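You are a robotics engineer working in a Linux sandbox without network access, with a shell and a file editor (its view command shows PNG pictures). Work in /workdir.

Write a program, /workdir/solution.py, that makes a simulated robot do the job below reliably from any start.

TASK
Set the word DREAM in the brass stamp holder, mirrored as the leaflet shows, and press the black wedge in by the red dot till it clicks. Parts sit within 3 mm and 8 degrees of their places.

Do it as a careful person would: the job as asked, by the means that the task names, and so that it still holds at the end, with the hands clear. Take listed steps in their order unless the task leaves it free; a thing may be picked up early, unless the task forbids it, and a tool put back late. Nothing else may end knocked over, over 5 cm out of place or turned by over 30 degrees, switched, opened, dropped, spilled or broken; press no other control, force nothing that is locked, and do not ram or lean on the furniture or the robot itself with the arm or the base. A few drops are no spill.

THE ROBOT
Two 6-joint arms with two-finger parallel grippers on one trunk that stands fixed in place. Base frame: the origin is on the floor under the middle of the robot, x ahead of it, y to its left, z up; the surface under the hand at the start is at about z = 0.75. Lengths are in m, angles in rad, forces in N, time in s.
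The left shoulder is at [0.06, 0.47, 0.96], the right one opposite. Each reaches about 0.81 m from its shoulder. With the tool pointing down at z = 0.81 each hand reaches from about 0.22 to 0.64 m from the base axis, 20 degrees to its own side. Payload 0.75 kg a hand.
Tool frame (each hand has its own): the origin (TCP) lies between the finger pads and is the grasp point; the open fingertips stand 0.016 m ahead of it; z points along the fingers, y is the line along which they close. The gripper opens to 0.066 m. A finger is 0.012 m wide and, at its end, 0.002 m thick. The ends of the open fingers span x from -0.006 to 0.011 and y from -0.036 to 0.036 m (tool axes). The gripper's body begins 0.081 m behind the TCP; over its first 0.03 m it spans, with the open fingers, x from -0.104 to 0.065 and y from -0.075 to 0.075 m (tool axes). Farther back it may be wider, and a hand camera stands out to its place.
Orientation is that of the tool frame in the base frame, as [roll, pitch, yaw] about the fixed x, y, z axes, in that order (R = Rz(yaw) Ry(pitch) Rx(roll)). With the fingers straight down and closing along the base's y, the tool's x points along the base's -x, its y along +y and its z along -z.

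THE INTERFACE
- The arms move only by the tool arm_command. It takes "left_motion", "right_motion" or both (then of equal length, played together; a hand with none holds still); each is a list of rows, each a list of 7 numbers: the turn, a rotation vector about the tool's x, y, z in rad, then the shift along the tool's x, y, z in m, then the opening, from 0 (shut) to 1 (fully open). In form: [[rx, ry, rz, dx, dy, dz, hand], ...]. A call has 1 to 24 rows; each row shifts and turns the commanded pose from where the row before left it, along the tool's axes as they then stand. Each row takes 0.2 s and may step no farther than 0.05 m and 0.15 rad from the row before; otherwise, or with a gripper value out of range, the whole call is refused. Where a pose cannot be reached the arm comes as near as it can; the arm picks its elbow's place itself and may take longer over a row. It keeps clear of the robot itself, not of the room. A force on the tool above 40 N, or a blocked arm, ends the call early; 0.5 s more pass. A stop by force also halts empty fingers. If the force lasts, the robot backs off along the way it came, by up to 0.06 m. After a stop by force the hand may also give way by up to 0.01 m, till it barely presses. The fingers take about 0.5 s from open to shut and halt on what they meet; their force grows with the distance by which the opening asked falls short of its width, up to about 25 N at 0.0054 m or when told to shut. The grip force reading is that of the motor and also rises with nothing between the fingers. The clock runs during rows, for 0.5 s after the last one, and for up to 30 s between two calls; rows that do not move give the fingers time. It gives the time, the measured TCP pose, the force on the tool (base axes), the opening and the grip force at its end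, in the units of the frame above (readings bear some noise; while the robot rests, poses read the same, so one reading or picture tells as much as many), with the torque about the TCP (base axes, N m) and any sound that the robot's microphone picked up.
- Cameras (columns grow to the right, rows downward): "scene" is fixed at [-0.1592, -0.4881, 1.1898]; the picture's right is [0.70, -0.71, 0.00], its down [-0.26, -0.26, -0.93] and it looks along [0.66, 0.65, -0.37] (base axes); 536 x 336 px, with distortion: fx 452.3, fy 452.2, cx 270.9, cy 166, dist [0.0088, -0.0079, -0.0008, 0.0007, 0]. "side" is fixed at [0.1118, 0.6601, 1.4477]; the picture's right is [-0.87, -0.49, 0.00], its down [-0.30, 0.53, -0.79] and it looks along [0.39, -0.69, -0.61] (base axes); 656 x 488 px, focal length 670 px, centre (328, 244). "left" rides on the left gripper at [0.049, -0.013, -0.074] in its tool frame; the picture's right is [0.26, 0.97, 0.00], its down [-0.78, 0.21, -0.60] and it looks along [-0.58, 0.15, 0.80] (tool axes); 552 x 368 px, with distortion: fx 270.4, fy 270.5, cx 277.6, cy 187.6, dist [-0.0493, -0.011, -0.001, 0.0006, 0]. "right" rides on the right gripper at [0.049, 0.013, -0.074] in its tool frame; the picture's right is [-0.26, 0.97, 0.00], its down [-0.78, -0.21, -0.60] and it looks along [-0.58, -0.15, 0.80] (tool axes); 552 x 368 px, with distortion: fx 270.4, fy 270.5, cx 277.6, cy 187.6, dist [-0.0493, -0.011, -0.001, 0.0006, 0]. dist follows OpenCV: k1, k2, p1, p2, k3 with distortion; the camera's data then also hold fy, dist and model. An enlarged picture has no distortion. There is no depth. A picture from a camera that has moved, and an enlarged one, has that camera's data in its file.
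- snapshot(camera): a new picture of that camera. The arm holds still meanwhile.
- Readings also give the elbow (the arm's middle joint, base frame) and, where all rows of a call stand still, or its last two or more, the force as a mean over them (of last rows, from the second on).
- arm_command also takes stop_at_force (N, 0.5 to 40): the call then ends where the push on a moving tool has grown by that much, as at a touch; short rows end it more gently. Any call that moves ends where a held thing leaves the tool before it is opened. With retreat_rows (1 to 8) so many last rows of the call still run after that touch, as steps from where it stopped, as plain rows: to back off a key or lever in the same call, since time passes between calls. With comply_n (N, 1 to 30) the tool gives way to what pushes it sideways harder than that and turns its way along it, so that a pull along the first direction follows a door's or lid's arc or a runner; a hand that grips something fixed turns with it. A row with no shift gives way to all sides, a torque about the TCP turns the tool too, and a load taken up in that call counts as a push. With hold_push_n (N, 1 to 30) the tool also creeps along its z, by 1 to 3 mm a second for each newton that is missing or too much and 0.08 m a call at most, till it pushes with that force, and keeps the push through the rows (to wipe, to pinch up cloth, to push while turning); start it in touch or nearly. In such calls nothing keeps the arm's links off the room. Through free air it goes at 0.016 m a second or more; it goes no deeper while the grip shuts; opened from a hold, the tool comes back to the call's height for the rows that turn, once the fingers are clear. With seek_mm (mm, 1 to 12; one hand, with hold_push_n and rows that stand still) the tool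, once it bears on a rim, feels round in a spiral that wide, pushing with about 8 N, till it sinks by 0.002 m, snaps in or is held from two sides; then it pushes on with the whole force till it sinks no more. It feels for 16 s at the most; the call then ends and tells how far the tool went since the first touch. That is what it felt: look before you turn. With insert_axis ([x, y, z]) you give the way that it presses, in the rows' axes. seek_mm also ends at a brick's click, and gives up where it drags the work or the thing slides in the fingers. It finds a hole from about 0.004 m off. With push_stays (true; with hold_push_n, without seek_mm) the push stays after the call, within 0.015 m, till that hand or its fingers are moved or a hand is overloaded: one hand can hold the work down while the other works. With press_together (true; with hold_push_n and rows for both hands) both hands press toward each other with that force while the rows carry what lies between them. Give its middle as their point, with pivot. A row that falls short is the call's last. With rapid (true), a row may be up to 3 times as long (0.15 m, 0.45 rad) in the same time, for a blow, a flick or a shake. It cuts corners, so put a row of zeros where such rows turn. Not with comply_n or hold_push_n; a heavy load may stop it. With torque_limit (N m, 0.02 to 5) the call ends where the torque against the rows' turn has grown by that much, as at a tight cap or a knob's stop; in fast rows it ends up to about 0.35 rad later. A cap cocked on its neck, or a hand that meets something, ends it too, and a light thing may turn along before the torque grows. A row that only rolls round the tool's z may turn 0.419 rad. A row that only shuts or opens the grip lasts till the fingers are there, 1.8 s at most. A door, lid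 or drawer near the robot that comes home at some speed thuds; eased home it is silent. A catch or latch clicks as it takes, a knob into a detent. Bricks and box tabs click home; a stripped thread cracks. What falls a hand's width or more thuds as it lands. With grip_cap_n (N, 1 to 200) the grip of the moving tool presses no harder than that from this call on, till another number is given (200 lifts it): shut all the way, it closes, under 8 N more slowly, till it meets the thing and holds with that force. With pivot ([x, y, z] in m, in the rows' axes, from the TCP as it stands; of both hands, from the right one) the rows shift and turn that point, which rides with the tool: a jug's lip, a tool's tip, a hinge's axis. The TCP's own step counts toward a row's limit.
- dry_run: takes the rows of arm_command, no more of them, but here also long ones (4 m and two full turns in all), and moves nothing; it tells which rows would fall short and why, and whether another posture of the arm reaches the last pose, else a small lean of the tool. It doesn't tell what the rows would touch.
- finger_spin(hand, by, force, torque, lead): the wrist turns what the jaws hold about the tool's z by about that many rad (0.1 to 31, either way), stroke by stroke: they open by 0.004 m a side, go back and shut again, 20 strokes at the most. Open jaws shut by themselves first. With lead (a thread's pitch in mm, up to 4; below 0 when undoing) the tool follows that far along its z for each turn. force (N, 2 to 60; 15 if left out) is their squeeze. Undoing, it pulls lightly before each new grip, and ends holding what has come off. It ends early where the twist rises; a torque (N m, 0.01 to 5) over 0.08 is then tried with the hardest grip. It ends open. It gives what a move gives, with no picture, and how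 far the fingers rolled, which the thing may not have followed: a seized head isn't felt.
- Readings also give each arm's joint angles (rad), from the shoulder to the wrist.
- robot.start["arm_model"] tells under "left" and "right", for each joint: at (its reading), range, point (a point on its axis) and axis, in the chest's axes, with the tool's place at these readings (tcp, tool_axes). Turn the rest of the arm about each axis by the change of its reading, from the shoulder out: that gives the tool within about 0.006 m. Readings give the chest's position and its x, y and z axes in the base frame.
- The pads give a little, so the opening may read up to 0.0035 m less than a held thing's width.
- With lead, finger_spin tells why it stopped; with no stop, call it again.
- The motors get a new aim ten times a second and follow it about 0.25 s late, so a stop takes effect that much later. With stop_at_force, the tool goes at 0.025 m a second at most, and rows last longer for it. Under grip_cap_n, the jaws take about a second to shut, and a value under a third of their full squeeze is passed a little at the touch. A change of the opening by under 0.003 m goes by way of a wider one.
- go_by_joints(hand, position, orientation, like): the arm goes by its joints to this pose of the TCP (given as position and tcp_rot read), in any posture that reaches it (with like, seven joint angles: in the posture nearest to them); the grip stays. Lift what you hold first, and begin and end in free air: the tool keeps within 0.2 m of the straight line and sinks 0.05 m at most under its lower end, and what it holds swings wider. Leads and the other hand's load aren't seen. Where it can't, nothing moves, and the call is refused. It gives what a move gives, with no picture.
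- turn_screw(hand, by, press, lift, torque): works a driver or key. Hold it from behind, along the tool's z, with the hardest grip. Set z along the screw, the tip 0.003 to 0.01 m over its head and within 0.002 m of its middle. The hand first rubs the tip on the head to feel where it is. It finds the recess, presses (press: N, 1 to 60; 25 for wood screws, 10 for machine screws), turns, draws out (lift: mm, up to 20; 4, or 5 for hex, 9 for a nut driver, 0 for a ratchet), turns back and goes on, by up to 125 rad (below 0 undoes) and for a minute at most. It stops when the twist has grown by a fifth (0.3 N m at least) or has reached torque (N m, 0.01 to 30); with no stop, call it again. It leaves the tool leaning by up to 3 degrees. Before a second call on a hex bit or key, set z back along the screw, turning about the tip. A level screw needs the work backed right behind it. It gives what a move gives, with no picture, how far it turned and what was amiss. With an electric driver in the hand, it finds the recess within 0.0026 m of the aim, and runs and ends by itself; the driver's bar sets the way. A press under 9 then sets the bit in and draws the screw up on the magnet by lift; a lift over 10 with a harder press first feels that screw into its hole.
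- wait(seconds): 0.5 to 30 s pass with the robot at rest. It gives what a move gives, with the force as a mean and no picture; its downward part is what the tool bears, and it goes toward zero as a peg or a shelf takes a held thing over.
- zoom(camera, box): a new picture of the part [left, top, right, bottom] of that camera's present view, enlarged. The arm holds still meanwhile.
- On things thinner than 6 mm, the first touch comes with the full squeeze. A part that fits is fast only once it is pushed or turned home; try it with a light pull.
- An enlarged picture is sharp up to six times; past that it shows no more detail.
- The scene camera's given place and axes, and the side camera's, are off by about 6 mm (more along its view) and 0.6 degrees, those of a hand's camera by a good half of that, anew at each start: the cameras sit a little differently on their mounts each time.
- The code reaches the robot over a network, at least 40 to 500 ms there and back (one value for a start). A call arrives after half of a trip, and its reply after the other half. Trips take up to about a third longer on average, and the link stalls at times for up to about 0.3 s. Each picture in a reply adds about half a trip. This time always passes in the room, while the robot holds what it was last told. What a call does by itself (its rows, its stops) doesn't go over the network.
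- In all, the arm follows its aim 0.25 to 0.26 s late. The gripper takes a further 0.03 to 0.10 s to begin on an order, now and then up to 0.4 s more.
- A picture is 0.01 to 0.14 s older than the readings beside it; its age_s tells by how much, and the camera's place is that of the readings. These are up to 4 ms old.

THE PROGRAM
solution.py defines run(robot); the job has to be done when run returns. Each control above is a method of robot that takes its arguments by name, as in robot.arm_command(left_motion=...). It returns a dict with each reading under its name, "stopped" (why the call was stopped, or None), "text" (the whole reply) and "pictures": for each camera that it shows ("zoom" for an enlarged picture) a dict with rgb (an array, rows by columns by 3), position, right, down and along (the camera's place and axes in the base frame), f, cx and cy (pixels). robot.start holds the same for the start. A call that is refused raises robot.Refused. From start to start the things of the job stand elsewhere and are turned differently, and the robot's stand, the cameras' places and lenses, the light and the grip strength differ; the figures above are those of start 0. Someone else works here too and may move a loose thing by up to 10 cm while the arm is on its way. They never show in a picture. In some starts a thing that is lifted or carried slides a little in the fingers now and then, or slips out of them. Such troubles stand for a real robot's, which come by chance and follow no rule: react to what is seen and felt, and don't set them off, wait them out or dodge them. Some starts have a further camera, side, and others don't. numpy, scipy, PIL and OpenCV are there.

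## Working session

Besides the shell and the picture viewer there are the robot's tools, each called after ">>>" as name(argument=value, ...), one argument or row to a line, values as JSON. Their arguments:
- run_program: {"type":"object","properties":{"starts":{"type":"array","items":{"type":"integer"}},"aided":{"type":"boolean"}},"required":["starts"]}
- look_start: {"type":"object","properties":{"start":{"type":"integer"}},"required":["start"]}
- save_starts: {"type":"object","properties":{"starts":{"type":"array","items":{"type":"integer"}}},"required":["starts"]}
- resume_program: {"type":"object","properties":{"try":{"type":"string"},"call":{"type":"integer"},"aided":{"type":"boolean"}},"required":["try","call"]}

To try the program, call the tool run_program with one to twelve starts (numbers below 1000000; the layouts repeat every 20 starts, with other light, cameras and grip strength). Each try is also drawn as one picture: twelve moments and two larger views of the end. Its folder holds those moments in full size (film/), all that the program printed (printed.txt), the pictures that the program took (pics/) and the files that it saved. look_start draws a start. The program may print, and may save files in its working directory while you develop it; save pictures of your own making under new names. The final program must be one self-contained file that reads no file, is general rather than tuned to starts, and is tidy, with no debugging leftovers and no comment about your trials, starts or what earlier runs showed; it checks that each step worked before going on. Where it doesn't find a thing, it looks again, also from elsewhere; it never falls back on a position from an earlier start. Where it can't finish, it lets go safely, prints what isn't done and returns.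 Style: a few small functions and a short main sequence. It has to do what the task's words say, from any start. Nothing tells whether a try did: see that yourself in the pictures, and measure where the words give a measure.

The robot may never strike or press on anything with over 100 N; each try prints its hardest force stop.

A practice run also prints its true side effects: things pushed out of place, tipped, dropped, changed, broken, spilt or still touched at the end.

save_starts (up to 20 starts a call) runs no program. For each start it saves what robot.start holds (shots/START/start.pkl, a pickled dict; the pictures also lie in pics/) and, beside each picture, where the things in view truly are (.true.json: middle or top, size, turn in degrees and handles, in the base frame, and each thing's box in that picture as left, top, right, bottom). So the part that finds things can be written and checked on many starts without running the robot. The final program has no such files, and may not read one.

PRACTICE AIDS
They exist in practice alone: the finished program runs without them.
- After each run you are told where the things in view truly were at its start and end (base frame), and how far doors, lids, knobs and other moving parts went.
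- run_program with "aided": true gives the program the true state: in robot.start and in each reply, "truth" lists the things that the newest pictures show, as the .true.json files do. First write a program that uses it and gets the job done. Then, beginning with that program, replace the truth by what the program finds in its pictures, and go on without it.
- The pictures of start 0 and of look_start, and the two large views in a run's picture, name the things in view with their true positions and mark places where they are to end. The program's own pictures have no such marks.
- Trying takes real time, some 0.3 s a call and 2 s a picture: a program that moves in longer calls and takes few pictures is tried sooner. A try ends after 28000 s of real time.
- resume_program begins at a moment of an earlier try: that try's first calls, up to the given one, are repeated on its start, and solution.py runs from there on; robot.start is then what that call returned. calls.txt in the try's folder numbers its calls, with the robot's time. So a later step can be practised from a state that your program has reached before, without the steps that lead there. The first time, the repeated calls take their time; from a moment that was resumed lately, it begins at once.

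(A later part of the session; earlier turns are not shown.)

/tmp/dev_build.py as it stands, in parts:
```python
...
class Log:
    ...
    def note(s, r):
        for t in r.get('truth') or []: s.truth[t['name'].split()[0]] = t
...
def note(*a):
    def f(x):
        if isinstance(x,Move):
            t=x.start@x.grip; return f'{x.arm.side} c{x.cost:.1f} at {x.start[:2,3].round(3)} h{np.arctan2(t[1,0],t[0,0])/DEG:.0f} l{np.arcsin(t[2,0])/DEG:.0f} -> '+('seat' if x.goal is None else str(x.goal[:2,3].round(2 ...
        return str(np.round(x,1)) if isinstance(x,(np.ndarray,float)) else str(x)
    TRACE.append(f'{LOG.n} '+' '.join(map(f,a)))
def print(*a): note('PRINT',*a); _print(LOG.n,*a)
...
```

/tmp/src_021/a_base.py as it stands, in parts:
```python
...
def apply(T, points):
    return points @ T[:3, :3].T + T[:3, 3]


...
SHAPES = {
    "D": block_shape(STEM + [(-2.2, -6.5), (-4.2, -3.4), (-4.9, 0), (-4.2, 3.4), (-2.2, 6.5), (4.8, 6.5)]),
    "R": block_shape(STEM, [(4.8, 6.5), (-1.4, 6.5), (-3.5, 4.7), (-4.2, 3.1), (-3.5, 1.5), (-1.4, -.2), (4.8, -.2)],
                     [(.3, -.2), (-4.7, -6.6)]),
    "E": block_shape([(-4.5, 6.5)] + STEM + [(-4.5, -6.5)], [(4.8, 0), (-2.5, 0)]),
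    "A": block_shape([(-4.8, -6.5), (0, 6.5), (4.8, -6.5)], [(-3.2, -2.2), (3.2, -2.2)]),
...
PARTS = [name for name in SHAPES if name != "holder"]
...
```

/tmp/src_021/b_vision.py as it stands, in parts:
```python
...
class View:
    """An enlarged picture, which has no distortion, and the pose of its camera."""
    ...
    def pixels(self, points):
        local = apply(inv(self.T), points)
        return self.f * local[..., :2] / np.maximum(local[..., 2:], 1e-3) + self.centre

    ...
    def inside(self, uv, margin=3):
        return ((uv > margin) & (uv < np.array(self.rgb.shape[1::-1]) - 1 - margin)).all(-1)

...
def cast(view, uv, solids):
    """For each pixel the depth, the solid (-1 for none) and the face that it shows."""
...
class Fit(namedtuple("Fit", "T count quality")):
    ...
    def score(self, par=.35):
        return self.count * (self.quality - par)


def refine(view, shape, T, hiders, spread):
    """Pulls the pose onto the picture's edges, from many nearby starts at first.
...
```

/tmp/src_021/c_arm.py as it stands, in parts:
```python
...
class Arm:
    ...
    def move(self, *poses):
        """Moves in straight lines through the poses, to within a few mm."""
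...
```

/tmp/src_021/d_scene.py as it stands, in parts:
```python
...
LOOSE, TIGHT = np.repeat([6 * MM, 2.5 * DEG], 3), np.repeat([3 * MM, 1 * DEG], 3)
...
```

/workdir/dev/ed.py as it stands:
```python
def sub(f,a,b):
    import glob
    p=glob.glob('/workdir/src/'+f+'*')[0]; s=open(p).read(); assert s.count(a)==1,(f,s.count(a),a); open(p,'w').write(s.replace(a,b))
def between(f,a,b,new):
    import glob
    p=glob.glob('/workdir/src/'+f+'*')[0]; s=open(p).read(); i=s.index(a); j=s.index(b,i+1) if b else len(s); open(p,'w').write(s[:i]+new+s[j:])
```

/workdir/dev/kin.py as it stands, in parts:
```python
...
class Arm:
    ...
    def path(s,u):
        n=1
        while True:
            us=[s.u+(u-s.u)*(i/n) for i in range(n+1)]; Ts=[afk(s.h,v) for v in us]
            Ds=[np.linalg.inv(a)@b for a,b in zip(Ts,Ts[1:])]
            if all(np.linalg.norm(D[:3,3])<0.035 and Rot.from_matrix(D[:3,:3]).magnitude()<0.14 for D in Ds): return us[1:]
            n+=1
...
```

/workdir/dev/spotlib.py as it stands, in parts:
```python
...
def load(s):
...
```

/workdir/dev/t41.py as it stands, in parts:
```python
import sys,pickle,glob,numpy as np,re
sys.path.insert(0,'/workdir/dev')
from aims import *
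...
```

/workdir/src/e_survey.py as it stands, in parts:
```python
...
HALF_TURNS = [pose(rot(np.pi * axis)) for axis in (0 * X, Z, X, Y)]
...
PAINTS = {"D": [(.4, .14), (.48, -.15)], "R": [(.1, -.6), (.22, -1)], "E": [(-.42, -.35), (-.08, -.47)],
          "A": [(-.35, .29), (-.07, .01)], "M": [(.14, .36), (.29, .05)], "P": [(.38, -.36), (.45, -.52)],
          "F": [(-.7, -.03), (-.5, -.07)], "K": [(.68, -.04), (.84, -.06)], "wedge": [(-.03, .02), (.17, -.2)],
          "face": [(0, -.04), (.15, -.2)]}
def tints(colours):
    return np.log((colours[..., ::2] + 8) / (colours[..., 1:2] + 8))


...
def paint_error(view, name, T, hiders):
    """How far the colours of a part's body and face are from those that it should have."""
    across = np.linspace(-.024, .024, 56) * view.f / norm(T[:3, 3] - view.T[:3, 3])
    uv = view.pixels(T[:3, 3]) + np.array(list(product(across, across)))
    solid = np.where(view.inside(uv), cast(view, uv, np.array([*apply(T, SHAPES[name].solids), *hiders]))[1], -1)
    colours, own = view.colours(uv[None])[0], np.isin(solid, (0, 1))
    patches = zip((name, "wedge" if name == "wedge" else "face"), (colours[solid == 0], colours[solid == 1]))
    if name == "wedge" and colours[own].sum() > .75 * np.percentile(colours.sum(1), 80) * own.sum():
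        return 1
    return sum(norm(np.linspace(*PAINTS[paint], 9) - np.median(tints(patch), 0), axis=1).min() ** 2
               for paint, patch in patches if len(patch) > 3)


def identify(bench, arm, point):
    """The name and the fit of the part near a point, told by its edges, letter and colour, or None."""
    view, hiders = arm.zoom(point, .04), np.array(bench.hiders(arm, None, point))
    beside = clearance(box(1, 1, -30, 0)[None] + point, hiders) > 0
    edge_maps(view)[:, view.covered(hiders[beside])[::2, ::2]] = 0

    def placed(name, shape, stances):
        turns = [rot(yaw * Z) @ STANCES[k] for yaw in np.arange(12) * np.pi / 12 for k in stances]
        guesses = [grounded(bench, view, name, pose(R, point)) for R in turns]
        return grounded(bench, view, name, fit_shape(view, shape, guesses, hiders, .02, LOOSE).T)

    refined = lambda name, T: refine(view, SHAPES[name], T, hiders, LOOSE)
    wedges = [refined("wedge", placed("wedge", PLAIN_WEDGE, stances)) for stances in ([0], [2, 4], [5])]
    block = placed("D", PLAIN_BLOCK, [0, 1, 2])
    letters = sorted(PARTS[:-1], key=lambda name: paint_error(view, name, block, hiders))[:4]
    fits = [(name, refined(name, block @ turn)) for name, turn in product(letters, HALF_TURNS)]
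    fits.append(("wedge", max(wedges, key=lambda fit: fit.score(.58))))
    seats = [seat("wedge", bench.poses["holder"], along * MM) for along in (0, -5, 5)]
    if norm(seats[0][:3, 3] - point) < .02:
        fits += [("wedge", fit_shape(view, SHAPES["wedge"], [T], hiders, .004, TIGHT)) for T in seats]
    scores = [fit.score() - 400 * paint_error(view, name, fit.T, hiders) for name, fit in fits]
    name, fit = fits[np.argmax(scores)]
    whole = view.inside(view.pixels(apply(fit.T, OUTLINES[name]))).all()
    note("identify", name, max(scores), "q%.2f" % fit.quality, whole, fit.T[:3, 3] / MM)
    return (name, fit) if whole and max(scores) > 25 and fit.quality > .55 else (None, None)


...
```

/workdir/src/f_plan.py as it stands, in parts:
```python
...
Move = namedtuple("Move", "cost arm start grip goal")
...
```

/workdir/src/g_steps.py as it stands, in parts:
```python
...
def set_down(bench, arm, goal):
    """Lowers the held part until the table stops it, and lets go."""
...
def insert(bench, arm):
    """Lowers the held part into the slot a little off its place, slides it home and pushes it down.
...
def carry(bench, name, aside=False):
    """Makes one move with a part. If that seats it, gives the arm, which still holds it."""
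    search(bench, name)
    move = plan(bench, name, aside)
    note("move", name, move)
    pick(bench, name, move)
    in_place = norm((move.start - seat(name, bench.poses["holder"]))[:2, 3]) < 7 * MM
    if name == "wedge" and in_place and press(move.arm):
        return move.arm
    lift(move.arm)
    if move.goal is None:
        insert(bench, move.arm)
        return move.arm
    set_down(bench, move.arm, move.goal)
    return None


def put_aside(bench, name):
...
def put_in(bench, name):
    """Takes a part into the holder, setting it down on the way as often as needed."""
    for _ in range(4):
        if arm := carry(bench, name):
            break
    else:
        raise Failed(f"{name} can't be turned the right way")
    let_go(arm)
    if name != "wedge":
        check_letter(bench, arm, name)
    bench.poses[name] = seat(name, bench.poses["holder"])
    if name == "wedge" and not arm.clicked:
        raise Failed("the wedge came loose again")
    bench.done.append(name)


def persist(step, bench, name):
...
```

```bash
cd /workdir && cat src/a_base.py src/d_scene.py
```

```text
"""Sets the word DREAM in the brass stamp holder and locks it with the wedge.

Things are found by fitting their edges in the hand cameras' pictures. The same fits tell how far
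the arms truly are from their readings. Poses are 4 x 4 matrices in the base frame.
"""
from collections import namedtuple
from contextlib import suppress
from functools import cache
from itertools import product

import cv2
import numpy as np
from numpy.linalg import inv, norm
from scipy.spatial.transform import Rotation

MM, DEG = 1e-3, np.pi / 180
X, Y, Z = np.eye(3)


class Failed(Exception):
    """A step did not work."""


# ---------------------------------------------------------------- poses

def rot(vector):
    return cv2.Rodrigues(np.array(vector, float))[0]


def pose(R=np.eye(3), p=(0, 0, 0)):
    T = np.eye(4)
    T[:3, :3], T[:3, 3] = R, p
    return T


def apply(T, points):
    return points @ T[:3, :3].T + T[:3, 3]


def twist(A, B):
    """The shift and the turn, in A's axes, that take pose A to pose B."""
    D = inv(A) @ B
    return np.r_[D[:3, 3], Rotation.from_matrix(D[:3, :3]).as_rotvec()]


def moved(T, step):
    return T @ pose(rot(step[3:]), step[:3])


def raised(T, height):
    return pose(p=height * Z) @ T


def leaning(heading, lean):
    """Fingers down, the camera's side toward the heading, the wrist leaning away from it."""
    return rot(heading * Z) @ rot(np.pi * X) @ rot(lean * Y)


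# ---------------------------------------------------------------- shapes
# A shape is a set of six-sided solids, given in mm. An edge shows between solids of different
# tone and between the faces of one solid; tone 0 is black and shows only its outline.

Shape = namedtuple("Shape", "solids tones")
CUBE = np.array(list(product((-1., 1.), repeat=3)))
EDGES = np.array([(a, b) for a in range(8) for b in range(a) if a ^ b in (1, 2, 4)])
FACES = np.array([(0, 1, 3, 2), (4, 6, 7, 5), (0, 4, 5, 1), (2, 3, 7, 6), (0, 2, 6, 4), (1, 5, 7, 3)])


def taper(low, high):
    """The solid between two level rectangles, each given as (x0, x1, y0, y1, z)."""
    return MM * np.array([(r[i], r[2 + j], r[4]) for i, j, r in product((0, 1), (0, 1), (low, high))])


def box(x, y, z0, z1, at=(0, 0), yaw=0):
    solid = taper(*[(-x / 2, x / 2, -y / 2, y / 2, z) for z in (z0, z1)])
    return solid @ rot(yaw * Z).T + MM * np.r_[at, 0]


def planes(solids):
    """The outward normals of the solids' faces and their distances from the origin."""
    corners = solids[:, FACES]
    middles = corners.mean(2)
    normals = np.cross(corners[:, :, 2] - corners[:, :, 0], corners[:, :, 3] - corners[:, :, 1])
    normals *= np.sign(np.sum(normals * (middles - solids.mean(1)[:, None]), -1))[..., None]
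    normals /= norm(normals, axis=-1, keepdims=True)
    return normals, np.sum(normals * middles, -1)


def clearance(these, those):
    """The distance from these solids to each of those, or somewhat less."""
    def apart(a, b):
        normals, distances = planes(a)
        heights = (normals @ b.reshape(-1, 3).T).reshape(len(a), 6, len(b), 8)
        return (heights.min(3) - distances[..., None]).max(1)
    return np.maximum(apart(these, those), apart(those, these).T).min(0)


def block_shape(*strokes):
    solids = [box(15.4, 19.3, -14.6, 12.5), box(15, 19, 12.5, 14), box(10, .2, 5.5, 6.7, (0, -9.9))]
    for line in map(np.array, strokes):
        for a, b in zip(line, line[1:]):
            solids.append(box(norm(b - a), 1.8, 14, 14.6, (a + b) / 2, np.arctan2(*(b - a)[::-1])))
    return Shape(np.array(solids), np.r_[1, 2, 3, np.zeros(len(solids) - 3)])


def holder_shape():
    """The origin is the middle of the rim; the red dot is at -x. Wooden stops stand around it."""
    solids = [box(111.3, 38.1, -24, -12)]
    for side in (-1, 1):
        solids += [box(111.3, 8.2, -12, 0, (0, side * 14.95)), box(7.7, 21.7, -12, 0, (side * 51.8, 0)),
                   box(80, 10, -24, -18.2, (0, side * 25)), box(10, 23.8, -24, -18.2, (side * 61.6, 0))]
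    return Shape(np.array(solids), np.arange(1., 10))


def finger_shape(gap, cuts=(-70, -34, 16)):
    """Both fingers in the tool frame, for a gap in m, in slices between the cuts."""
    g = gap / MM / 2
    sections = np.array([(-34, 24, g + 6, g + 27, -70), (-18.5, 18, g + 4.3, g + 22, -34), (-2.5, 7.5, g, g + 1.6, 16)])
    sections = np.transpose([np.interp(cuts, sections[:, 4], column) for column in sections.T])
    finger = np.array([taper(low, high) for low, high in zip(sections, sections[1:])])
    return Shape(np.concatenate([finger, finger * (1, -1, 1)]), np.zeros(2 * len(finger)))


@cache
def hand_solids(gap):
    return np.concatenate([finger_shape(gap, (-70, -52, -34, -20, -8, 2, 10, 16)).solids, GRIPPER_BODY])


STEM = [(4.8, 6.5), (4.8, -6.5)]
SHAPES = {
    "D": block_shape(STEM + [(-2.2, -6.5), (-4.2, -3.4), (-4.9, 0), (-4.2, 3.4), (-2.2, 6.5), (4.8, 6.5)]),
    "R": block_shape(STEM, [(4.8, 6.5), (-1.4, 6.5), (-3.5, 4.7), (-4.2, 3.1), (-3.5, 1.5), (-1.4, -.2), (4.8, -.2)],
                     [(.3, -.2), (-4.7, -6.6)]),
    "E": block_shape([(-4.5, 6.5)] + STEM + [(-4.5, -6.5)], [(4.8, 0), (-2.5, 0)]),
    "A": block_shape([(-4.8, -6.5), (0, 6.5), (4.8, -6.5)], [(-3.2, -2.2), (3.2, -2.2)]),
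    "M": block_shape([(-4.8, -6.5), (-4.8, 6.6), (0, -1.7), (4.8, 6.6), (4.8, -6.5)]),
    "P": block_shape(STEM, [(4.8, 6.5), (-2, 6.5), (-4.1, 4.7), (-4.8, 2.8), (-4.1, .9), (-2, -1), (4.8, -1)]),
    "F": block_shape([(-4.5, 6.5)] + STEM, [(4.8, .3), (-2.5, .3)]),
    "K": block_shape(STEM, [(4.8, -.9), (-4.4, 6.6)], [(1.1, 2), (-4.8, -6.5)]),
    "wedge": Shape(np.array([box(11, 28, .3, 12.8), taper((-5.5, 5.5, -14, 14, 12.8), (-4.85, 4.85, -13.35, 13.35, 13.5)),
                             box(10.7, 20, -6.6, .3), taper((-4.4, 4.4, -9.9, 9.9, -13.5), (-5.35, 5.35, -10, 10, -6.6))]),
                   np.ones(4)),
    "holder": holder_shape(),
}
PARTS = [name for name in SHAPES if name != "holder"]
SIZES = {name: MM * np.array((11, 28, 27) if name == "wedge" else (16, 20, 30)) for name in PARTS}
PLAIN_BLOCK = Shape(np.array([box(15.4, 19.3, -14.3, 14.3)]), np.ones(1))
PLAIN_WEDGE = Shape(np.array([box(10.8, 27.7, .3, 13.4), *SHAPES["wedge"].solids[2:]]), np.ones(3))

# Plain solids that stand for things when it comes to bumping into them or hiding others.
OUTLINES = {name: SHAPES[name].solids[:2] for name in PARTS}
OUTLINES["wedge"] = np.array([box(11, 28, .3, 13.5), box(10.7, 20, -13.5, .3)])
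OUTLINES["holder"] = np.array([box(112, 39, -24, 0), box(134, 60, -24, -18)])
OUTLINES["leaflet"] = np.array([taper((-210, 210, -96, 96, 0), (-210, 210, 41, 47, 265))])
ROBOT_STAND = taper((-300, 185, -900, 900, 700), (-300, 185, -900, 900, 835))
GRIPPER_BODY = np.array([box(70, 150, -111, -81), box(90, 90, -230, -111),
                         taper((25, 66, -26, 26, -95), (38, 59, -26, 26, -64)),
                         taper((-125, -30, -30, 30, -150), (-104, -30, -30, 30, -91))])

# The leaflet's steps: each part and the place of its middle along the holder.
STEPS = {"D": 38.4 * MM, "R": 22 * MM, "E": 5.6 * MM, "A": -10.8 * MM, "M": -27.2 * MM, "wedge": -41.2 * MM}
TABLE, BOARD, RIM = .75, .758, .782
RED_DOT = -51.8 * MM * X
SLOT_DEPTH = 12 * MM



# ---------------------------------------------------------------- what is where

LOOSE, TIGHT = np.repeat([6 * MM, 2.5 * DEG], 3), np.repeat([3 * MM, 1 * DEG], 3)
FAIR_FIT = .45


def stance(T):
    """The axis of a thing, as (index, sign), that points most nearly up."""
    axis = np.argmax(abs(T[2, :3]))
    return axis, np.sign(T[2, axis])


def in_plane(T, normal):
    """The spread of the pose of a thing that is free to slide and turn in a plane."""
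    across = np.arange(3) == np.argmax(abs(normal @ T[:3, :3]))
    return np.r_[np.where(across, .7, 3) * MM, np.where(across, 3, .6) * DEG]


class Bench:
    """The arms, the poses of the things, and a Kalman filter for the arms' offsets and the holder."""

    def __init__(self, robot):
        self.arms = self.right, self.left = Arm(robot, "right"), Arm(robot, "left")
        self.poses, self.done, self.leaflet_score = {}, [], 0
        self.state = np.zeros(15)    # offsets of the right and the left arm; the holder's x, y and yaw
        self.doubt = np.diag(np.r_[np.tile([1, 1.5, 2, 3, 3, 3], 2) * DEG, .1, .1, .3] ** 2)

    def floor(self, foot):
        """The height of the table, the board, the holder's rim or the slot's bottom near a part's foot."""
        x, y, z = apply(inv(self.poses["holder"]), foot)
        if abs(x) < .056 and abs(y) < .019:
            return RIM - SLOT_DEPTH * (z < -SLOT_DEPTH / 2)
        return BOARD if abs(x) < .23 and abs(y) < .1 else TABLE

    def resting(self, name, T):
        """The nearest pose in which a part rests flat."""
        axis, sign = stance(T)
        level, half = rot(np.cross(sign * T[:3, axis], Z)) @ T[:3, :3], SIZES[name][axis] / 2
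        return pose(level, (*T[:2, 3], self.floor(T[:3, 3] - half * Z) + half))

    def solids(self, *but):
        things = [apply(T, OUTLINES[name]) for name, T in self.poses.items() if name not in but]
        return np.concatenate([[ROBOT_STAND], *things])

    def obstacles(self, *but):
        """All that a hand can bump into. The board and the table may be nearly touched."""
        floors = [box(4000, 4000, 0, TABLE / MM - 3)]
        if "holder" in self.poses:
            floors.append(apply(self.poses["holder"], box(460, 200, -50, -27)))
        return np.concatenate([floors, self.solids(*but)])

    def hiders(self, arm, name, point):
        """The fingers, what they hold, and the other things that stand near a point."""
        near = [solid for solid in self.solids(name) if norm(solid.mean(0) - point) < .09]
        return [*arm.fingers(), *apply(arm.tool(), arm.load_solids()), *near]

    def look(self, arm, name, reach, spread, *guesses):
        """Fits a thing in a new picture of the place where it is thought to be."""
        guesses = guesses or [self.poses[name]]
        middle = guesses[0][:3, 3]
        view = arm.zoom(middle, reach + (.05 if name == "holder" else .025))
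        return fit_shape(view, SHAPES[name], guesses, self.hiders(arm, name, middle), reach, spread)

    def learn(self, arm, name, T):
        """Corrects the arm's offsets by how far a thing seen at T is from resting flat, and notes its pose."""
        seen, own = inv(arm.tool()) @ T, slice(0, 6) if arm is self.right else slice(6, 12)
        holder = lambda x: pose(rot(x[14] * Z), (x[12], x[13], RIM))

        def miss(x):
            T = arm.forward(arm.q + x[own]) @ seen
            return twist(holder(x) if name == "holder" else self.resting(name, T), T)

        far = norm(seen[:3, 3])
        noise = np.diag(np.repeat([1.5 * MM + .012 * far, .7 * DEG + (name != "holder") * 6 * DEG * far], 3) ** 2)
        self.doubt[own, own] += np.eye(6) * (.1 * DEG) ** 2
        x = self.state
        for _ in range(3):
            J = np.array([miss(x + 1e-5 * unit) - miss(x) for unit in np.eye(15)]).T / 1e-5
            surprise, weight = miss(x) + J @ (self.state - x), inv(J @ self.doubt @ J.T + noise)
            gain = self.doubt @ J.T @ weight
            x = self.state - gain @ surprise
        if surprise @ weight @ surprise < 25:
            shift = holder(x) @ inv(holder(self.state))
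            self.poses = {**{thing: shift @ T for thing, T in self.poses.items()}, "holder": holder(x)}
            self.state, self.doubt = x, self.doubt - gain @ J @ self.doubt
            self.right.offsets, self.left.offsets = x[:6], x[6:12]
        if name != "holder":
            self.poses[name] = self.resting(name, arm.tool() @ seen)
        return arm.tool() @ seen

    def travel(self, arm, goal):
        """Takes the hand to these joint angles, arching over whatever is in the way."""
        start, obstacles = arm.q + arm.offsets, self.obstacles()
        body = np.concatenate([hand_solids(arm.width if arm.load else arm.gap), arm.load_solids()])
        room = lambda q: clearance(apply(arm.forward(q), body), obstacles).min()
        along = np.linspace(0, 1, int(np.max(abs(goal - start) * (30, 30, 20, 8, 8, 7.5))) + 4)[1:, None]
        needed = np.minimum(30 * MM, np.minimum(room(start) + .1 * along, room(goal) + .1 * (1 - along)) - 3 * MM)
        for arch in 0, .06, .12, .2, .3, .45, .6:
            path = start + along * (goal - start) + np.sin(np.pi * along) ** .5 * (0, -arch, arch / 2, 0, 0, 0)
            if all(room(q) > least for q, least in zip(path, needed)):
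                return arm.follow(path)
        raise Failed(f"no free way for the {arm.side} arm")

    def park(self, *arms):
        for arm in arms:
            if norm(arm.tool()[:3, 3] - arm.parking[:3, 3]) > .06:
                self.travel(arm, arm.inverse(arm.parking))

    def take_turn(self, arm):
        self.park(self.left if arm is self.right else self.right)
```

```bash
cd /workdir && cat > dev/t43.py <<'E'
import pickle,glob,sys,re
exec(''.join(open(f).read() for f in sorted(glob.glob('/workdir/src/*.py'))))
np.set_printoptions(suppress=True,linewidth=200,precision=2)
def view(f): p=f['pic']; return View(dict(rgb=cv2.imdecode(p['png'],1),f=p['f'],cx=p['cx'],cy=p['cy']),f['cam'])
d=pickle.load(open('/workdir/runs/025_start49/log.pkl','rb'))
for n in 107,121,137,153,201,218,220:
    f=[f for f in d['fits'] if f['n']==n and len(f['guesses'])==36][0]; v=view(f); T=f['fit'][2]; h=np.array(f['hiders'])
    across = np.linspace(-.024, .024, 56) * v.f / norm(T[:3, 3] - v.T[:3, 3])
    uv = v.pixels(T[:3, 3]) + np.array(list(product(across, across)))
    solid = np.where(v.inside(uv), cast(v, uv, np.array([*apply(T, SHAPES['R'].solids), *h]))[1], -1)
    print(n,(solid==0).sum(),(solid==1).sum(),T[2,:3],{k:round(paint_error(v,k,T,h),3) for k in PARTS[:-1]})
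    print('   ',{k:max((round(fit.score()),round(fit.quality,2),round(400*paint_error(v,k,fit.T,h))) for fit in [refine(v,SHAPES[k],T@t,h,LOOSE) for t in HALF_TURNS]) for k in PARTS[:-1]})
E
python3 dev/t43.py
```

```text
107 14 352 [0.   0.03 1.  ] {'D': np.float64(0.179), 'R': np.float64(0.219), 'E': np.float64(0.126), 'A': np.float64(0.034), 'M': np.float64(0.099), 'P': np.float64(0.167), 'F': np.float64(0.294), 'K': np.float64(0.422)}
    {'D': (105, np.float64(0.72), 70), 'R': (150, np.float64(0.88), 69), 'E': (105, np.float64(0.74), 41), 'A': (82, np.float64(0.66), 16), 'M': (100, np.float64(0.67), 44), 'P': (107, np.float64(0.74), 53), 'F': (105, np.float64(0.79), 129), 'K': (98, np.float64(0.71), 163)}
121 13 362 [0.   0.03 1.  ] {'D': np.float64(0.174), 'R': np.float64(0.226), 'E': np.float64(0.132), 'A': np.float64(0.032), 'M': np.float64(0.094), 'P': np.float64(0.168), 'F': np.float64(0.298), 'K': np.float64(0.415)}
    {'D': (105, np.float64(0.72), 70), 'R': (157, np.float64(0.89), 58), 'E': (133, np.float64(0.77), 34), 'A': (82, np.float64(0.66), 26), 'M': (101, np.float64(0.67), 45), 'P': (108, np.float64(0.74), 54), 'F': (112, np.float64(0.79), 132), 'K': (98, np.float64(0.71), 166)}
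137 11 364 [-0.    0.05  1.  ] {'D': np.float64(0.171), 'R': np.float64(0.231), 'E': np.float64(0.137), 'A': np.float64(0.031), 'M': np.float64(0.091), 'P': np.float64(0.17), 'F': np.float64(0.299), 'K': np.float64(0.412)}
    {'D': (102, np.float64(0.72), 70), 'R': (152, np.float64(0.88), 73), 'E': (102, np.float64(0.73), 42), 'A': (76, np.float64(0.96), 3), 'M': (98, np.float64(0.66), 40), 'P': (129, np.float64(0.76), 51), 'F': (104, np.float64(0.78), 133), 'K': (96, np.float64(0.7), 165)}
153 14 362 [0.   0.03 1.  ] {'D': np.float64(0.175), 'R': np.float64(0.212), 'E': np.float64(0.123), 'A': np.float64(0.037), 'M': np.float64(0.098), 'P': np.float64(0.16), 'F': np.float64(0.303), 'K': np.float64(0.414)}
    {'D': (105, np.float64(0.72), 71), 'R': (150, np.float64(0.89), 49), 'E': (112, np.float64(0.75), 37), 'A': (83, np.float64(0.66), 20), 'M': (102, np.float64(0.67), 45), 'P': (107, np.float64(0.74), 55), 'F': (112, np.float64(0.8), 136), 'K': (121, np.float64(0.74), 173)}
201 14 362 [0.   0.01 1.  ] {'D': np.float64(0.18), 'R': np.float64(0.207), 'E': np.float64(0.118), 'A': np.float64(0.038), 'M': np.float64(0.103), 'P': np.float64(0.161), 'F': np.float64(0.298), 'K': np.float64(0.422)}
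    {'D': (104, np.float64(0.71), 72), 'R': (157, np.float64(0.88), 59), 'E': (112, np.float64(0.75), 35), 'A': (82, np.float64(0.65), 19), 'M': (100, np.float64(0.67), 50), 'P': (107, np.float64(0.74), 52), 'F': (111, np.float64(0.79), 138), 'K': (98, np.float64(0.71), 162)}
218 11 356 [-0.01  0.04  1.  ] {'D': np.float64(0.177), 'R': np.float64(0.221), 'E': np.float64(0.128), 'A': np.float64(0.033), 'M': np.float64(0.097), 'P': np.float64(0.167), 'F': np.float64(0.296), 'K': np.float64(0.419)}
    {'D': (95, np.float64(0.7), 70), 'R': (147, np.float64(0.88), 68), 'E': (102, np.float64(0.73), 40), 'A': (76, np.float64(0.62), 22), 'M': (97, np.float64(0.66), 43), 'P': (107, np.float64(0.74), 54), 'F': (104, np.float64(0.78), 128), 'K': (98, np.float64(0.72), 163)}
220 14 355 [-0.01  0.04  1.  ] {'D': np.float64(0.171), 'R': np.float64(0.221), 'E': np.float64(0.13), 'A': np.float64(0.035), 'M': np.float64(0.093), 'P': np.float64(0.163), 'F': np.float64(0.304), 'K': np.float64(0.41)}
    {'D': (98, np.float64(0.7), 70), 'R': (156, np.float64(0.88), 70), 'E': (105, np.float64(0.72), 39), 'A': (78, np.float64(0.62), 20), 'M': (99, np.float64(0.65), 42), 'P': (109, np.float64(0.74), 52), 'F': (106, np.float64(0.78), 130), 'K': (122, np.float64(0.74), 166)}
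```

```bash
cd /workdir && cat src/f_plan.py src/c_arm.py
```

```text
# ---------------------------------------------------------------- planning grips
# A grip is the tool's pose in a part's frame. A part goes into the holder with the fingers across
# the slot. Where it can't be taken that way, it is first set down in a better pose.

Move = namedtuple("Move", "cost arm start grip goal")
FINGER_ROOM = 12 * MM
SEATING_WAYS = list(product((0, 180), range(15, 51, 5)))


def grips(name):
    """The grips with which a part can be seated, followed by those that serve to turn it."""
    ways = [(heading, lean, (0, 0, 6.5) if name == "wedge" else (2.5 * np.cos(heading * DEG), 0, 8))
            for heading, lean in SEATING_WAYS]
    ways += [(heading, lean, (0, 0, 6 if name == "wedge" or abs(lean) <= 50 else 0))
             for heading in range(0, 360, 90) for lean in (-35, 35, *range(-180, 180, 10))]
    return [pose(leaning(heading * DEG, lean * DEG), MM * np.array(tip)) @ pose(p=-TIP) for heading, lean, tip in ways]


def grip_width(name, grip):
    return SIZES[name] @ abs(grip[:3, 1])


def hovering(T):
    return raised(T @ pose(p=-.03 * Z), .035)


def seat(name, holder, along=0., height=-SLOT_DEPTH):
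    """A part's pose with its foot at some height over the rim, and some way along from its place."""
    return holder @ pose(p=(STEPS[name] + along, 0, height + SIZES[name][2] / 2))


def grip_costs(arms, name, T, choices, obstacles):
    """What each arm and grip that can take a part at pose T costs in strain, lean and lack of room."""
    costs = {}
    for k, grip in enumerate(choices):
        tool = T @ grip
        if tool[2, 2] > -.6 or abs(tool[2, 1]) > .3:
            continue
        strains = {arm: arm.strain(tool) + arm.strain(hovering(tool)) for arm in arms}
        if min(strains.values()) < np.inf:
            hand = hand_solids(grip_width(name, grip) + FINGER_ROOM)
            room = clearance(np.concatenate([apply(tool, hand), apply(hovering(tool), hand)]), obstacles)
            cost = np.sum((1 - room / (16 * MM)).clip(0) ** 3) * 2 + .4 * (1 - tool[2, 2] ** 2)
            if room.min() > 0:
                costs.update({(arm, k): cost + .15 * strain for arm, strain in strains.items() if strain < np.inf})
    return costs


def free_spots(bench, name):
    """The roomiest spot in each of four strips of the table in front of the board."""
    others = bench.solids(name)
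    room = lambda spot: min(clearance(box(1, 1, 0, 30)[None] + spot, others).min(), .09) - .05 * abs(spot[0] - .33)
    xs = np.arange(.27, max(bench.poses["holder"][0, 3] - .135, .28), .015)
    strips = [map(np.array, product(xs, np.arange(y, y + .09, .015), [TABLE])) for y in (-.24, -.14, -.04, .06)]
    return [spot for spot in (max(strip, key=room) for strip in strips) if room(spot) > .035]


def resting_poses(bench, name, stances):
    turns = [rot(yaw * Z) @ R for yaw in np.arange(0, 360, 20) * DEG for R in stances]
    return [bench.resting(name, pose(R, spot)) for spot in free_spots(bench, name) for R in turns]


def plan(bench, name, aside=False):
    """The first move on the cheapest way into the holder. Its goal is None if it seats the part."""
    T, choices, obstacles = bench.poses[name], grips(name), bench.obstacles(name)
    starts = [(start, grip_costs(bench.arms, name, start, choices, obstacles))
              for start in ([T, T @ HALF_TURNS[1]] if name == "wedge" else [T])]
    seating = grip_costs(bench.arms, name, seat(name, bench.poses["holder"], height=0),
                         choices[:len(SEATING_WAYS)], bench.obstacles(name, *bench.done))
    onward = {key: (cost, None) for key, cost in seating.items()}

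    def best_move():
        moves = [Move(cost + onward[arm, k][0], arm, start, choices[k], onward[arm, k][1])
                 for start, costs in starts for (arm, k), cost in costs.items() if (arm, k) in onward]
        moves = [move for move in moves if move.goal is not None or not aside]
        return min(moves, key=lambda move: move.cost, default=Move(np.inf, *[None] * 4))

    if best_move().cost > 1.5:
        stops = [(stop, grip_costs(bench.arms, name, stop, choices, obstacles))
                 for stop in resting_poses(bench, name, STANCES[:1] if T[2, 2] > .9 else STANCES[:5])]
        for stop, costs in 3 * stops:
            rest = 1 + min((costs[key] + onward[key][0] for key in costs.keys() & onward.keys()), default=np.inf)
            for key, cost in costs.items():
                if cost + rest < onward.get(key, [np.inf])[0]:
                    onward[key] = cost + rest, stop
    if best_move().cost == np.inf:
        del bench.poses[name]
        raise Failed(f"no way to take {name}")
    return best_move()


def will_be_crowded(bench, name):
    """Whether the letters that go in before a part would make it harder to take."""
    earlier = [apply(seat(other, bench.poses["holder"]), OUTLINES[other]) for other in STEPS if STEPS[other] > STEPS[name]]
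    now, later = (min(grip_costs(bench.arms, name, bench.poses[name], grips(name), obstacles).values(), default=9)
                  for obstacles in (bench.obstacles(name), np.concatenate([bench.obstacles(name), *earlier])))
    return later > now + .4


def place_for_load(bench, arm):
    """A free spot where an arm can set down what it holds, upright if possible."""
    name, held = arm.load
    stops, obstacles = resting_poses(bench, name, STANCES), bench.obstacles()
    costs = [min(grip_costs([arm], name, stop, [inv(held)], obstacles).values(), default=np.inf) - stop[2, 2] for stop in stops]
    if min(costs, default=np.inf) == np.inf:
        raise Failed(f"no free spot for {name}")
    return stops[np.argmin(costs)]

# ---------------------------------------------------------------- arms

UPPER_ARM, FOREARM, HAND = .30594, .3, .19974
ELBOW_KINK = np.arctan(.2)
WRIST_REACH = .598
TOOL_AXES = np.array([[0, 0, 1.], [0, 1, 0], [-1, 0, 0]])
FRICTION = np.array([5, 16, 5, 2.5, 3, 3.5]) * 1e-3    # how far each joint trails its aim, in rad
STIFFNESS = np.array([43, 265, 227, 10.4, 37, 10.4])    # of each joint, in N m per rad
FULL_GAP = .066
TIP = MM * np.array([2.5, 0, 16])


class Arm:
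    """One arm. Poses are true ones: its joints stand off their readings by self.offsets."""

    def __init__(self, robot, side):
        self.robot, self.side = robot, side
        self.shoulder = np.array([.06, .47 if side == "left" else -.47, .96])
        self.parking = pose(leaning(np.pi, 0), (.3, .85 * self.shoulder[1], 1))
        self.offsets, self.sag, self.way = np.zeros(6), np.array([0, -.024, -.014, 0, -.002, 0]), np.zeros(6)
        self.gap, self.clicked, self.load = FULL_GAP, False, None    # load: a part's name and its pose in the hand
        self.take_readings(robot.start)
        self.aim = self.q
        self.lens = picture = robot.start["pictures"][side]
        axes = Rotation.from_matrix(np.c_[picture["right"], picture["down"], picture["along"]]).as_matrix()
        self.mount = inv(self.tool()) @ pose(axes, picture["position"])

    def forward(self, q):
        R = rot(q[0] * Z) @ rot((q[1] + ELBOW_KINK - np.pi / 2) * Y)
        elbow = self.shoulder + UPPER_ARM * R[:, 0]
        R = R @ rot((q[2] - ELBOW_KINK) * Y)
        wrist = elbow + FOREARM * R[:, 0]
        R = R @ rot(q[3] * X) @ rot(q[4] * Y) @ rot(q[5] * X)
        return pose(R @ TOOL_AXES, wrist + HAND * R[:, 0])

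    def wrist(self, T):
        return T[:3, 3] - HAND * T[:3, 2] - self.shoulder

    def inverse(self, T):
        """The joint angles for a pose; out of reach, those of the stretched arm."""
        w = self.wrist(T)
        heading = np.arctan2(w[1], w[0])
        bend = np.arccos(np.clip((w @ w - UPPER_ARM ** 2 - FOREARM ** 2) / (2 * UPPER_ARM * FOREARM), -1, .998))
        rise = np.arctan2(w[2], norm(w[:2])) + np.arctan2(FOREARM * np.sin(bend), UPPER_ARM + FOREARM * np.cos(bend))
        M = (rot(heading * Z) @ rot((bend - rise) * Y)).T @ T[:3, :3] @ TOOL_AXES.T
        return np.array([heading, np.pi / 2 - ELBOW_KINK - rise, bend + ELBOW_KINK, np.arctan2(M[1, 0], -M[2, 0]),
                         np.arccos(np.clip(M[0, 0], -1, 1)), np.arctan2(M[0, 1], M[0, 2])])

    def strain(self, T):
        """How near a pose is to the arm's limits: 0 if well within them, infinite if beyond."""
        reach = norm(self.wrist(T))
        if not .25 < reach < WRIST_REACH:
            return np.inf
        _, _, _, roll, pitch, spin = abs(self.inverse(T))
        near = np.array([(reach - .565) / .035, (roll - 1.5) / .5, (.6 - pitch) / .35, (pitch - 1.75) / .3, (spin - 2.5) / .35])
        return near.clip(0) ** 2 @ (5, 1, 1, 1, 1) if near.max() < 1 else np.inf

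    def tool(self):
        return self.forward(self.q + self.offsets)

    def camera(self):
        return self.tool() @ self.mount

    def take_readings(self, reply):
        R = Rotation.from_euler("xyz", reply[self.side + "_tcp_rot"]).as_matrix()
        self.q = self.inverse(pose(R, reply[self.side + "_position"]))
        self.width = reply[self.side + "_finger_gap"]
        heard = str(reply.get("heard"))
        self.clicked = (self.clicked or "snap" in heard or "click" in heard) and "pop" not in heard

    def call(self, control, **arguments):
        try:
            reply = getattr(self.robot, control)(**arguments)
        except self.robot.Refused as reason:
            raise Failed(f"{control} was refused: {reason}") from None
        if control != "zoom":
            self.take_readings(reply)
        if reply["stopped"]:
            self.aim = self.q
            raise Failed(reply["stopped"])
        return reply

    def jump(self, T):
        """Goes to a pose in free air by the robot's own path, after which its aim is known."""
        aim = self.inverse(T) - self.offsets + self.sag
        T, signs = self.forward(aim), (-1, 1, 1, -1, 1, -1) if self.side == "left" else 1
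        self.call("go_by_joints", hand=self.side, position=T[:3, 3].tolist(), like=np.insert(aim * signs, 2, 0).tolist(),
                  orientation=Rotation.from_matrix(T[:3, :3]).as_euler("xyz").tolist())
        self.aim = aim

    def play(self, aims):
        """Sends the motors through these aims, in rows of lawful length, and lets them settle."""
        rows = []
        for aim in aims:
            for count in range(1, 99):
                poses = [self.forward(q) for q in np.linspace(self.aim, aim, count + 1)]
                steps = np.array([twist(a, b) for a, b in zip(poses, poses[1:])])
                if norm(steps[:, :3], axis=1).max() < .04 and norm(steps[:, 3:], axis=1).max() < .14:
                    break
            rows += [[*step[3:], *step[:3], self.gap / FULL_GAP] for step in steps.tolist()]
            self.aim = aim
        rows.append([0.] * 6 + [self.gap / FULL_GAP])
        for first in range(0, len(rows), 24):
            self.call("arm_command", **{self.side + "_motion": rows[first:first + 24]})

    def follow(self, path):
        """Follows true joint angles, aiming ahead of sag and friction."""
        aims, last = [], self.q
        for q in np.array(path) - self.offsets:
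            self.way = np.where(abs(q - last) > 1e-3, np.sign(q - last), self.way)
            aims.append(q + self.sag + FRICTION * self.way)
            last = q
        self.play(aims)
        self.sag += .5 * (q - self.q)

    def move(self, *poses):
        """Moves in straight lines through the poses, to within a few mm."""
        path, start = [], self.tool()
        for T in poses:
            whole = twist(start, T)
            count = int(max(norm(whole[:3]) / .012, norm(whole[3:]) / .1)) + 1
            path += [self.inverse(moved(start, whole * (k + 1) / count)) for k in range(count)]
            start = T
        self.follow(path)

    def jacobian(self, point):
        """How a point of the tool shifts and the tool turns, in the tool's axes, with each joint."""
        q = self.q + self.offsets
        at = lambda q: self.forward(q) @ pose(p=point)
        return np.array([twist(at(q), at(q + 1e-5 * unit)) for unit in np.eye(6)]).T / 1e-5

    def nudge(self, T, point=TIP):
        """A small move that brings a point of the tool to where pose T has it, sparing the big joints."""
        weights = np.r_[1, 1, 1, .04, .04, .04]
        J = self.jacobian(point) * weights[:, None]
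        miss = twist(self.tool() @ pose(p=point), T @ pose(p=point)) * weights
        step = np.linalg.solve(J.T @ J + np.diag(np.r_[.1, .04, .08, .004, .004, .004] ** 2), J.T @ miss)
        way = np.where(abs(step) > .15 * FRICTION, np.sign(step), self.way)
        start, self.way = self.aim + FRICTION * (way - self.way), way
        self.play(np.linspace(start, start + step, int(norm(miss) / (3 * MM)) + 2)[1:])

    def settle(self, T, within, slack, point=TIP):
        """Corrects until a point of the tool is where pose T has it, or within slack above or below."""
        for _ in range(5):
            miss = apply(self.tool(), point) - apply(T, point)
            if norm(miss[:2]) < within and abs(miss[2]) < slack:
                return
            self.nudge(raised(T, miss[2]) if abs(miss[2]) < slack else T, point)

    def push(self, force, point, start):
        """Aims so far beyond an earlier aim that a point of the tool pushes with this force."""
        torques = self.jacobian(point)[:3].T @ (force @ self.tool()[:3, :3])
        self.play([start + torques / STIFFNESS] * 2)

    def relax(self):
        self.way = np.zeros(6)
        self.play([self.q + self.sag])

    def grip(self, gap):
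        self.gap = gap
        self.play([self.aim] * 3)

    def fingers(self):
        return apply(self.tool(), finger_shape(self.width).solids)

    def load_solids(self):
        return apply(self.load[1], OUTLINES[self.load[0]]) if self.load else np.empty((0, 8, 3))

    def zoom(self, point, half):
        """A picture that shows about half a height above and below a point, and more to its sides."""
        lens, local = self.lens, apply(inv(self.camera()), point)
        size = np.array(lens["rgb"].shape[1::-1])
        middle = lens["f"] * local[:2] / local[2] + (lens["cx"], lens["cy"])
        reach = size / 2 * np.clip(2 * lens["f"] * half / local[2] / size[1], 1 / 6, 1)
        middle = np.clip(middle, reach, size - reach)
        reply = self.call("zoom", camera=self.side, box=np.r_[middle - reach, middle + reach].tolist())
        return View(reply["pictures"]["zoom"], self.camera())

    def wide_view(self):
        return self.zoom(apply(self.camera(), Z), 1)

    def find_fingers(self):
        """Corrects the camera's place on the hand by where it sees the open fingertips, if it does."""
        tool, tips = self.tool(), finger_shape(FULL_GAP)
        view = self.zoom(apply(tool, TIP), 36 * MM)
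        guesses = [pose(p=depth * MM * view.T[:3, 2]) @ tool for depth in (-9, -3, 3, 9)]
        fit = fit_shape(view, tips, guesses, [], 12 * MM, np.r_[[4 * MM] * 3, [.3 * DEG] * 3])
        if fit.quality > .4:
            self.mount = inv(fit.T) @ view.T
        return fit.quality > .4
```

```bash
cd /workdir && cp -r src /tmp/src_025 && cat > /tmp/e.py <<'E'
import sys; sys.path.insert(0,'/workdir/dev')
from ed import *
sub('e_','''    return sum(norm(np.linspace(*PAINTS[paint], 9) - np.median(tints(patch), 0), axis=1).min() ** 2
               for paint, patch in patches if len(patch) > 3)''','''    return sum(norm(np.linspace(*PAINTS[paint], 9) - np.median(tints(patch), 0), axis=1).min() ** 2
               * min(len(patch) / 80, 1) for paint, patch in patches if len(patch))''')
sub('e_','''    letters = sorted(PARTS[:-1], key=lambda name: paint_error(view, name, block, hiders))[:4]
    fits = [(name, refined(name, block @ turn)) for name, turn in product(letters, HALF_TURNS)]''','''    fits = [(name, refined(name, block @ turn)) for name, turn in product(PARTS[:-1], HALF_TURNS)]''')
sub('e_','''"""How far the colours of a part's body and face are from those that it should have."""''','''"""How far the colours of a part's body and face are from the right ones. Slivers count less."""''')
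sub('d_','''        self.poses, self.done, self.leaflet_score = {}, [], 0
''','''        self.poses, self.done, self.leaflet_score = {}, [], 0
        self.tried = []    # the tool poses of grips that have led nowhere since the last finished move
''')
sub('f_','''    def best_move():
        moves = [Move(cost + onward[arm, k][0], arm, start, choices[k], onward[arm, k][1])
''','''    repeats = lambda tool: sum(norm(tool - earlier) < .3 for earlier in bench.tried)

    def best_move():
        moves = [Move(cost + onward[arm, k][0] + .2 * repeats(start @ choices[k]), arm, start, choices[k], onward[arm, k][1])
''')
E
python3 /tmp/e.py; grep -n "onward = " -A8 src/f_plan.py; ls dev; cat dev/spotlib.py | head -30
```

```text
72:    onward = {key: (cost, None) for key, cost in seating.items()}
73-
74-    repeats = lambda tool: sum(norm(tool - earlier) < .3 for earlier in bench.tried)
75-
76-    def best_move():
77-        moves = [Move(cost + onward[arm, k][0] + .2 * repeats(start @ choices[k]), arm, start, choices[k], onward[arm, k][1])
78-                 for start, costs in starts for (arm, k), cost in costs.items() if (arm, k) in onward]
79-        moves = [move for move in moves if move.goal is not None or not aside]
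80-        return min(moves, key=lambda move: move.cost, default=Move(np.inf, *[None] * 4))
aims.py
an1.py
ed.py
exp10.py
exp2.py
exp3.py
exp4.py
exp5.py
exp6.py
exp7.py
exp8.py
exp9.py
expc.py
final.sh
hooks.py
ident.pkl
items_b.pkl
items_h.pkl
kin.py
loads.sh
main.py
main_wedge.py
main_x.py
mk.sh
mont.py
off.py
rel.py
replay.py
spotlib.py
sum.sh
t1.py
t10.py
t11.py
t12.py
t13.py
t14.py
t15.py
t16.py
t17.py
t18.py
t19.py
t2.py
t20.py
t21.py
t22.py
t23.py
t24.py
t25.py
t26.py
t27.py
t28.py
t28w.py
t29.py
t3.py
t30.py
t31.py
t32.py
t33.py
t34.py
t35.py
t36.py
t37.py
t38.py
t39.py
t4.py
t40.py
t41.py
t42.py
t43.py
t5.py
t6.py
t7.py
t8.py
t9.py
truth.py
vis0.py
import sys; sys.path.insert(0,'dev')
from off import *
from truth import truth
class Rb: pass
STARTS=(103,106,112,114,116,117,118,119)
def mkview(o): return View(dict(o['pic'],rgb=cv2.imdecode(o['pic']['png'],1)),o['cam'])
def load(s):
    tr={t['name'].split()[0]:t for t in truth(s%20).values()}
    Ht=pose(rot(-np.pi/2*Z),[*tr['brass']['centre'][:2],RIM]); out=[]
    for o in pickle.load(open(f'runs/012_start{s}/spots.pkl','rb')):
        o['s']=s; S=o['poses']['holder']@inv(Ht)
        o['true']={n:S@pose(rot(tr[COL[n]]['yaw']*DEG*Z),tr[COL[n]]['centre']) for n in PARTS if COL[n] in tr}
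        o['lying']={n:tr[COL[n]]['tilt']>30 for n in o['true']}
        if o['point'] is None: wide=o; continue
        e=o['cam'][:3,3]; d=(o['point']-e)/norm(o['point']-e)
        dist={n:norm(np.cross(T[:3,3]-e,d)) for n,T in o['true'].items()}; n=min(dist,key=dist.get)
        o['label']=n if dist[n]<.024 else None; o['dist']=dist[n]; o['wide']=wide; out.append(o)
    return out
def bench_for(o):
    r=Rb(); r.start=pickle.load(open(f'shots/0/start.pkl','rb')); B=Bench(r); B.poses=dict(o['poses']); A=getattr(B,o['side'])
    v=mkview(o); A.zoom=lambda *a:v; A.fingers=lambda:o['fingers']
    return B,A,v
```

```bash
cd /workdir && cat > /tmp/e.py <<'E'
import sys; sys.path.insert(0,'/workdir/dev')
from ed import *
sub('f_','''
    repeats = lambda tool: sum(norm(tool - earlier) < .3 for earlier in bench.tried)
''','''    repeats = lambda move: sum(norm(move.start @ move.grip - tool) < .3 for tool in bench.tried)
''')
sub('f_',''' + .2 * repeats(start @ choices[k])''','')
sub('f_','''key=lambda move: move.cost, default''','''key=lambda move: move.cost + .2 * repeats(move), default''')
sub('g_','''    note("move", name, move)
''','''    note("move", name, move)
    bench.tried.append(move.start @ move.grip)
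''')
sub('g_','''    set_down(bench, move.arm, move.goal)
    return None
''','''    set_down(bench, move.arm, move.goal)
    bench.tried.clear()
    return None
''')
sub('g_','''    bench.done.append(name)
''','''    bench.done.append(name)
    bench.tried.clear()
''')
E
python3 /tmp/e.py; cat dev/off.py | head -20; python3 dev/t43.py | cut -c1-50 >/dev/null; (time timeout 560 python3 dev/t28.py) 2>&1 | tail -30
```

```text
import glob,pickle,sys
exec(''.join(open(f).read() for f in sorted(glob.glob('/workdir/src/*.py'))))
_fs=fit_shape
exec(open('/workdir/dev/hooks.py').read()); fit_shape=_fs; print=_print; Bench.learn=_learn; note=lambda *a:0; find_leaflet=_fl
from vis0 import sheet
def fits(run): return pickle.load(open(f'/workdir/runs/{run}/log.pkl','rb'))['fits']
def refit(f,**k):
    v=View(dict(f['pic'],rgb=cv2.imdecode(f['pic']['png'],1)),f['cam']); a=dict(guesses=f['guesses'],hiders=f['hiders'],reach=f['reach'],spread=f['spread']); a.update(k)
    return v,fit_shape(v,SHAPES[f['name']],**a)
140
t 1.742261098507143
(103, 64) R -> None e0 a0 0.036; (106, 72) A -> None e0 a0 0.034; (112, 12) A -> None e0 a0 0.184; (114, 28) wedge -> None e0 a0 0.041; (114, 34) D -> E e0 a0 0.109; (114, 40) wedge -> None e0 a0 0.047; (116, 34) E -> None e0 a0 0.130; (117, 16) wedge -> None e0 a0 0.036; (117, 61) M -> M e5 a178 0.032; (118, 64) R -> None e0 a0 0.039; (119, 9) E -> None e0 a0 0.023; (119, 29) E -> None e0 a0 0.046; (119, 33) D -> None e0 a0 0.079; 
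(103, 'R') 1+1:169 1+1:169 1+1:169 1+1:169 1+1:168
(106, 'A') 1+1:-170 1+1:-171 1+1:-171 1+1:-170 1+1:-171 1+1:-171
(112, 'E') 0+1:-7 0+1:-7 0-1:-6 0+1:-6 0+1:-6
(114, 'A') 0+1:162 0+1:162 0+1:162 0+1:162 0+1:162 0+1:162 0+1:162
(116, 'D') 0+1:-86 0-1:-86 0-1:-86 0-1:-85 0+1:-85
(117, 'wedge') 0+1:-170 0+1:-169 0+1:-170 0+1:-170 0+1:-170
(118, 'R') 0+1:-13 0-1:-13 0-1:-13 0-1:-13
(119, 'E') 1+1:-160 1+1:-160 1+1:-160 1+1:-161

real	2m6.327s
user	4m5.940s
sys	0m1.652s
```

```bash
cd /workdir && cp view/a.png /tmp/a_new.png && sed -i "s#glob.glob('/workdir/src/\*.py')#glob.glob(__import__('os').environ.get('SRC','/workdir/src')+'/*.py')#" dev/off.py && (SRC=/tmp/src_025 timeout 560 python3 dev/t28.py) 2>&1 | head -3; cp /tmp/a_new.png view/a.png
```

```text
140
t 1.248989983364286
(103, 64) R -> None e0 a0 0.036; (106, 72) A -> None e0 a0 0.034; (112, 12) A -> None e0 a0 0.184; (114, 28) wedge -> None e0 a0 0.041; (114, 34) D -> E e0 a0 0.109; (114, 40) wedge -> None e0 a0 0.047; (116, 34) E -> None e0 a0 0.130; (117, 16) wedge -> None e0 a0 0.036; (117, 61) M -> M e5 a178 0.032; (118, 64) R -> None e0 a0 0.039; (119, 9) E -> None e0 a0 0.023; (119, 29) E -> None e0 a0 0.046; (119, 33) D -> None e0 a0 0.079; 
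```

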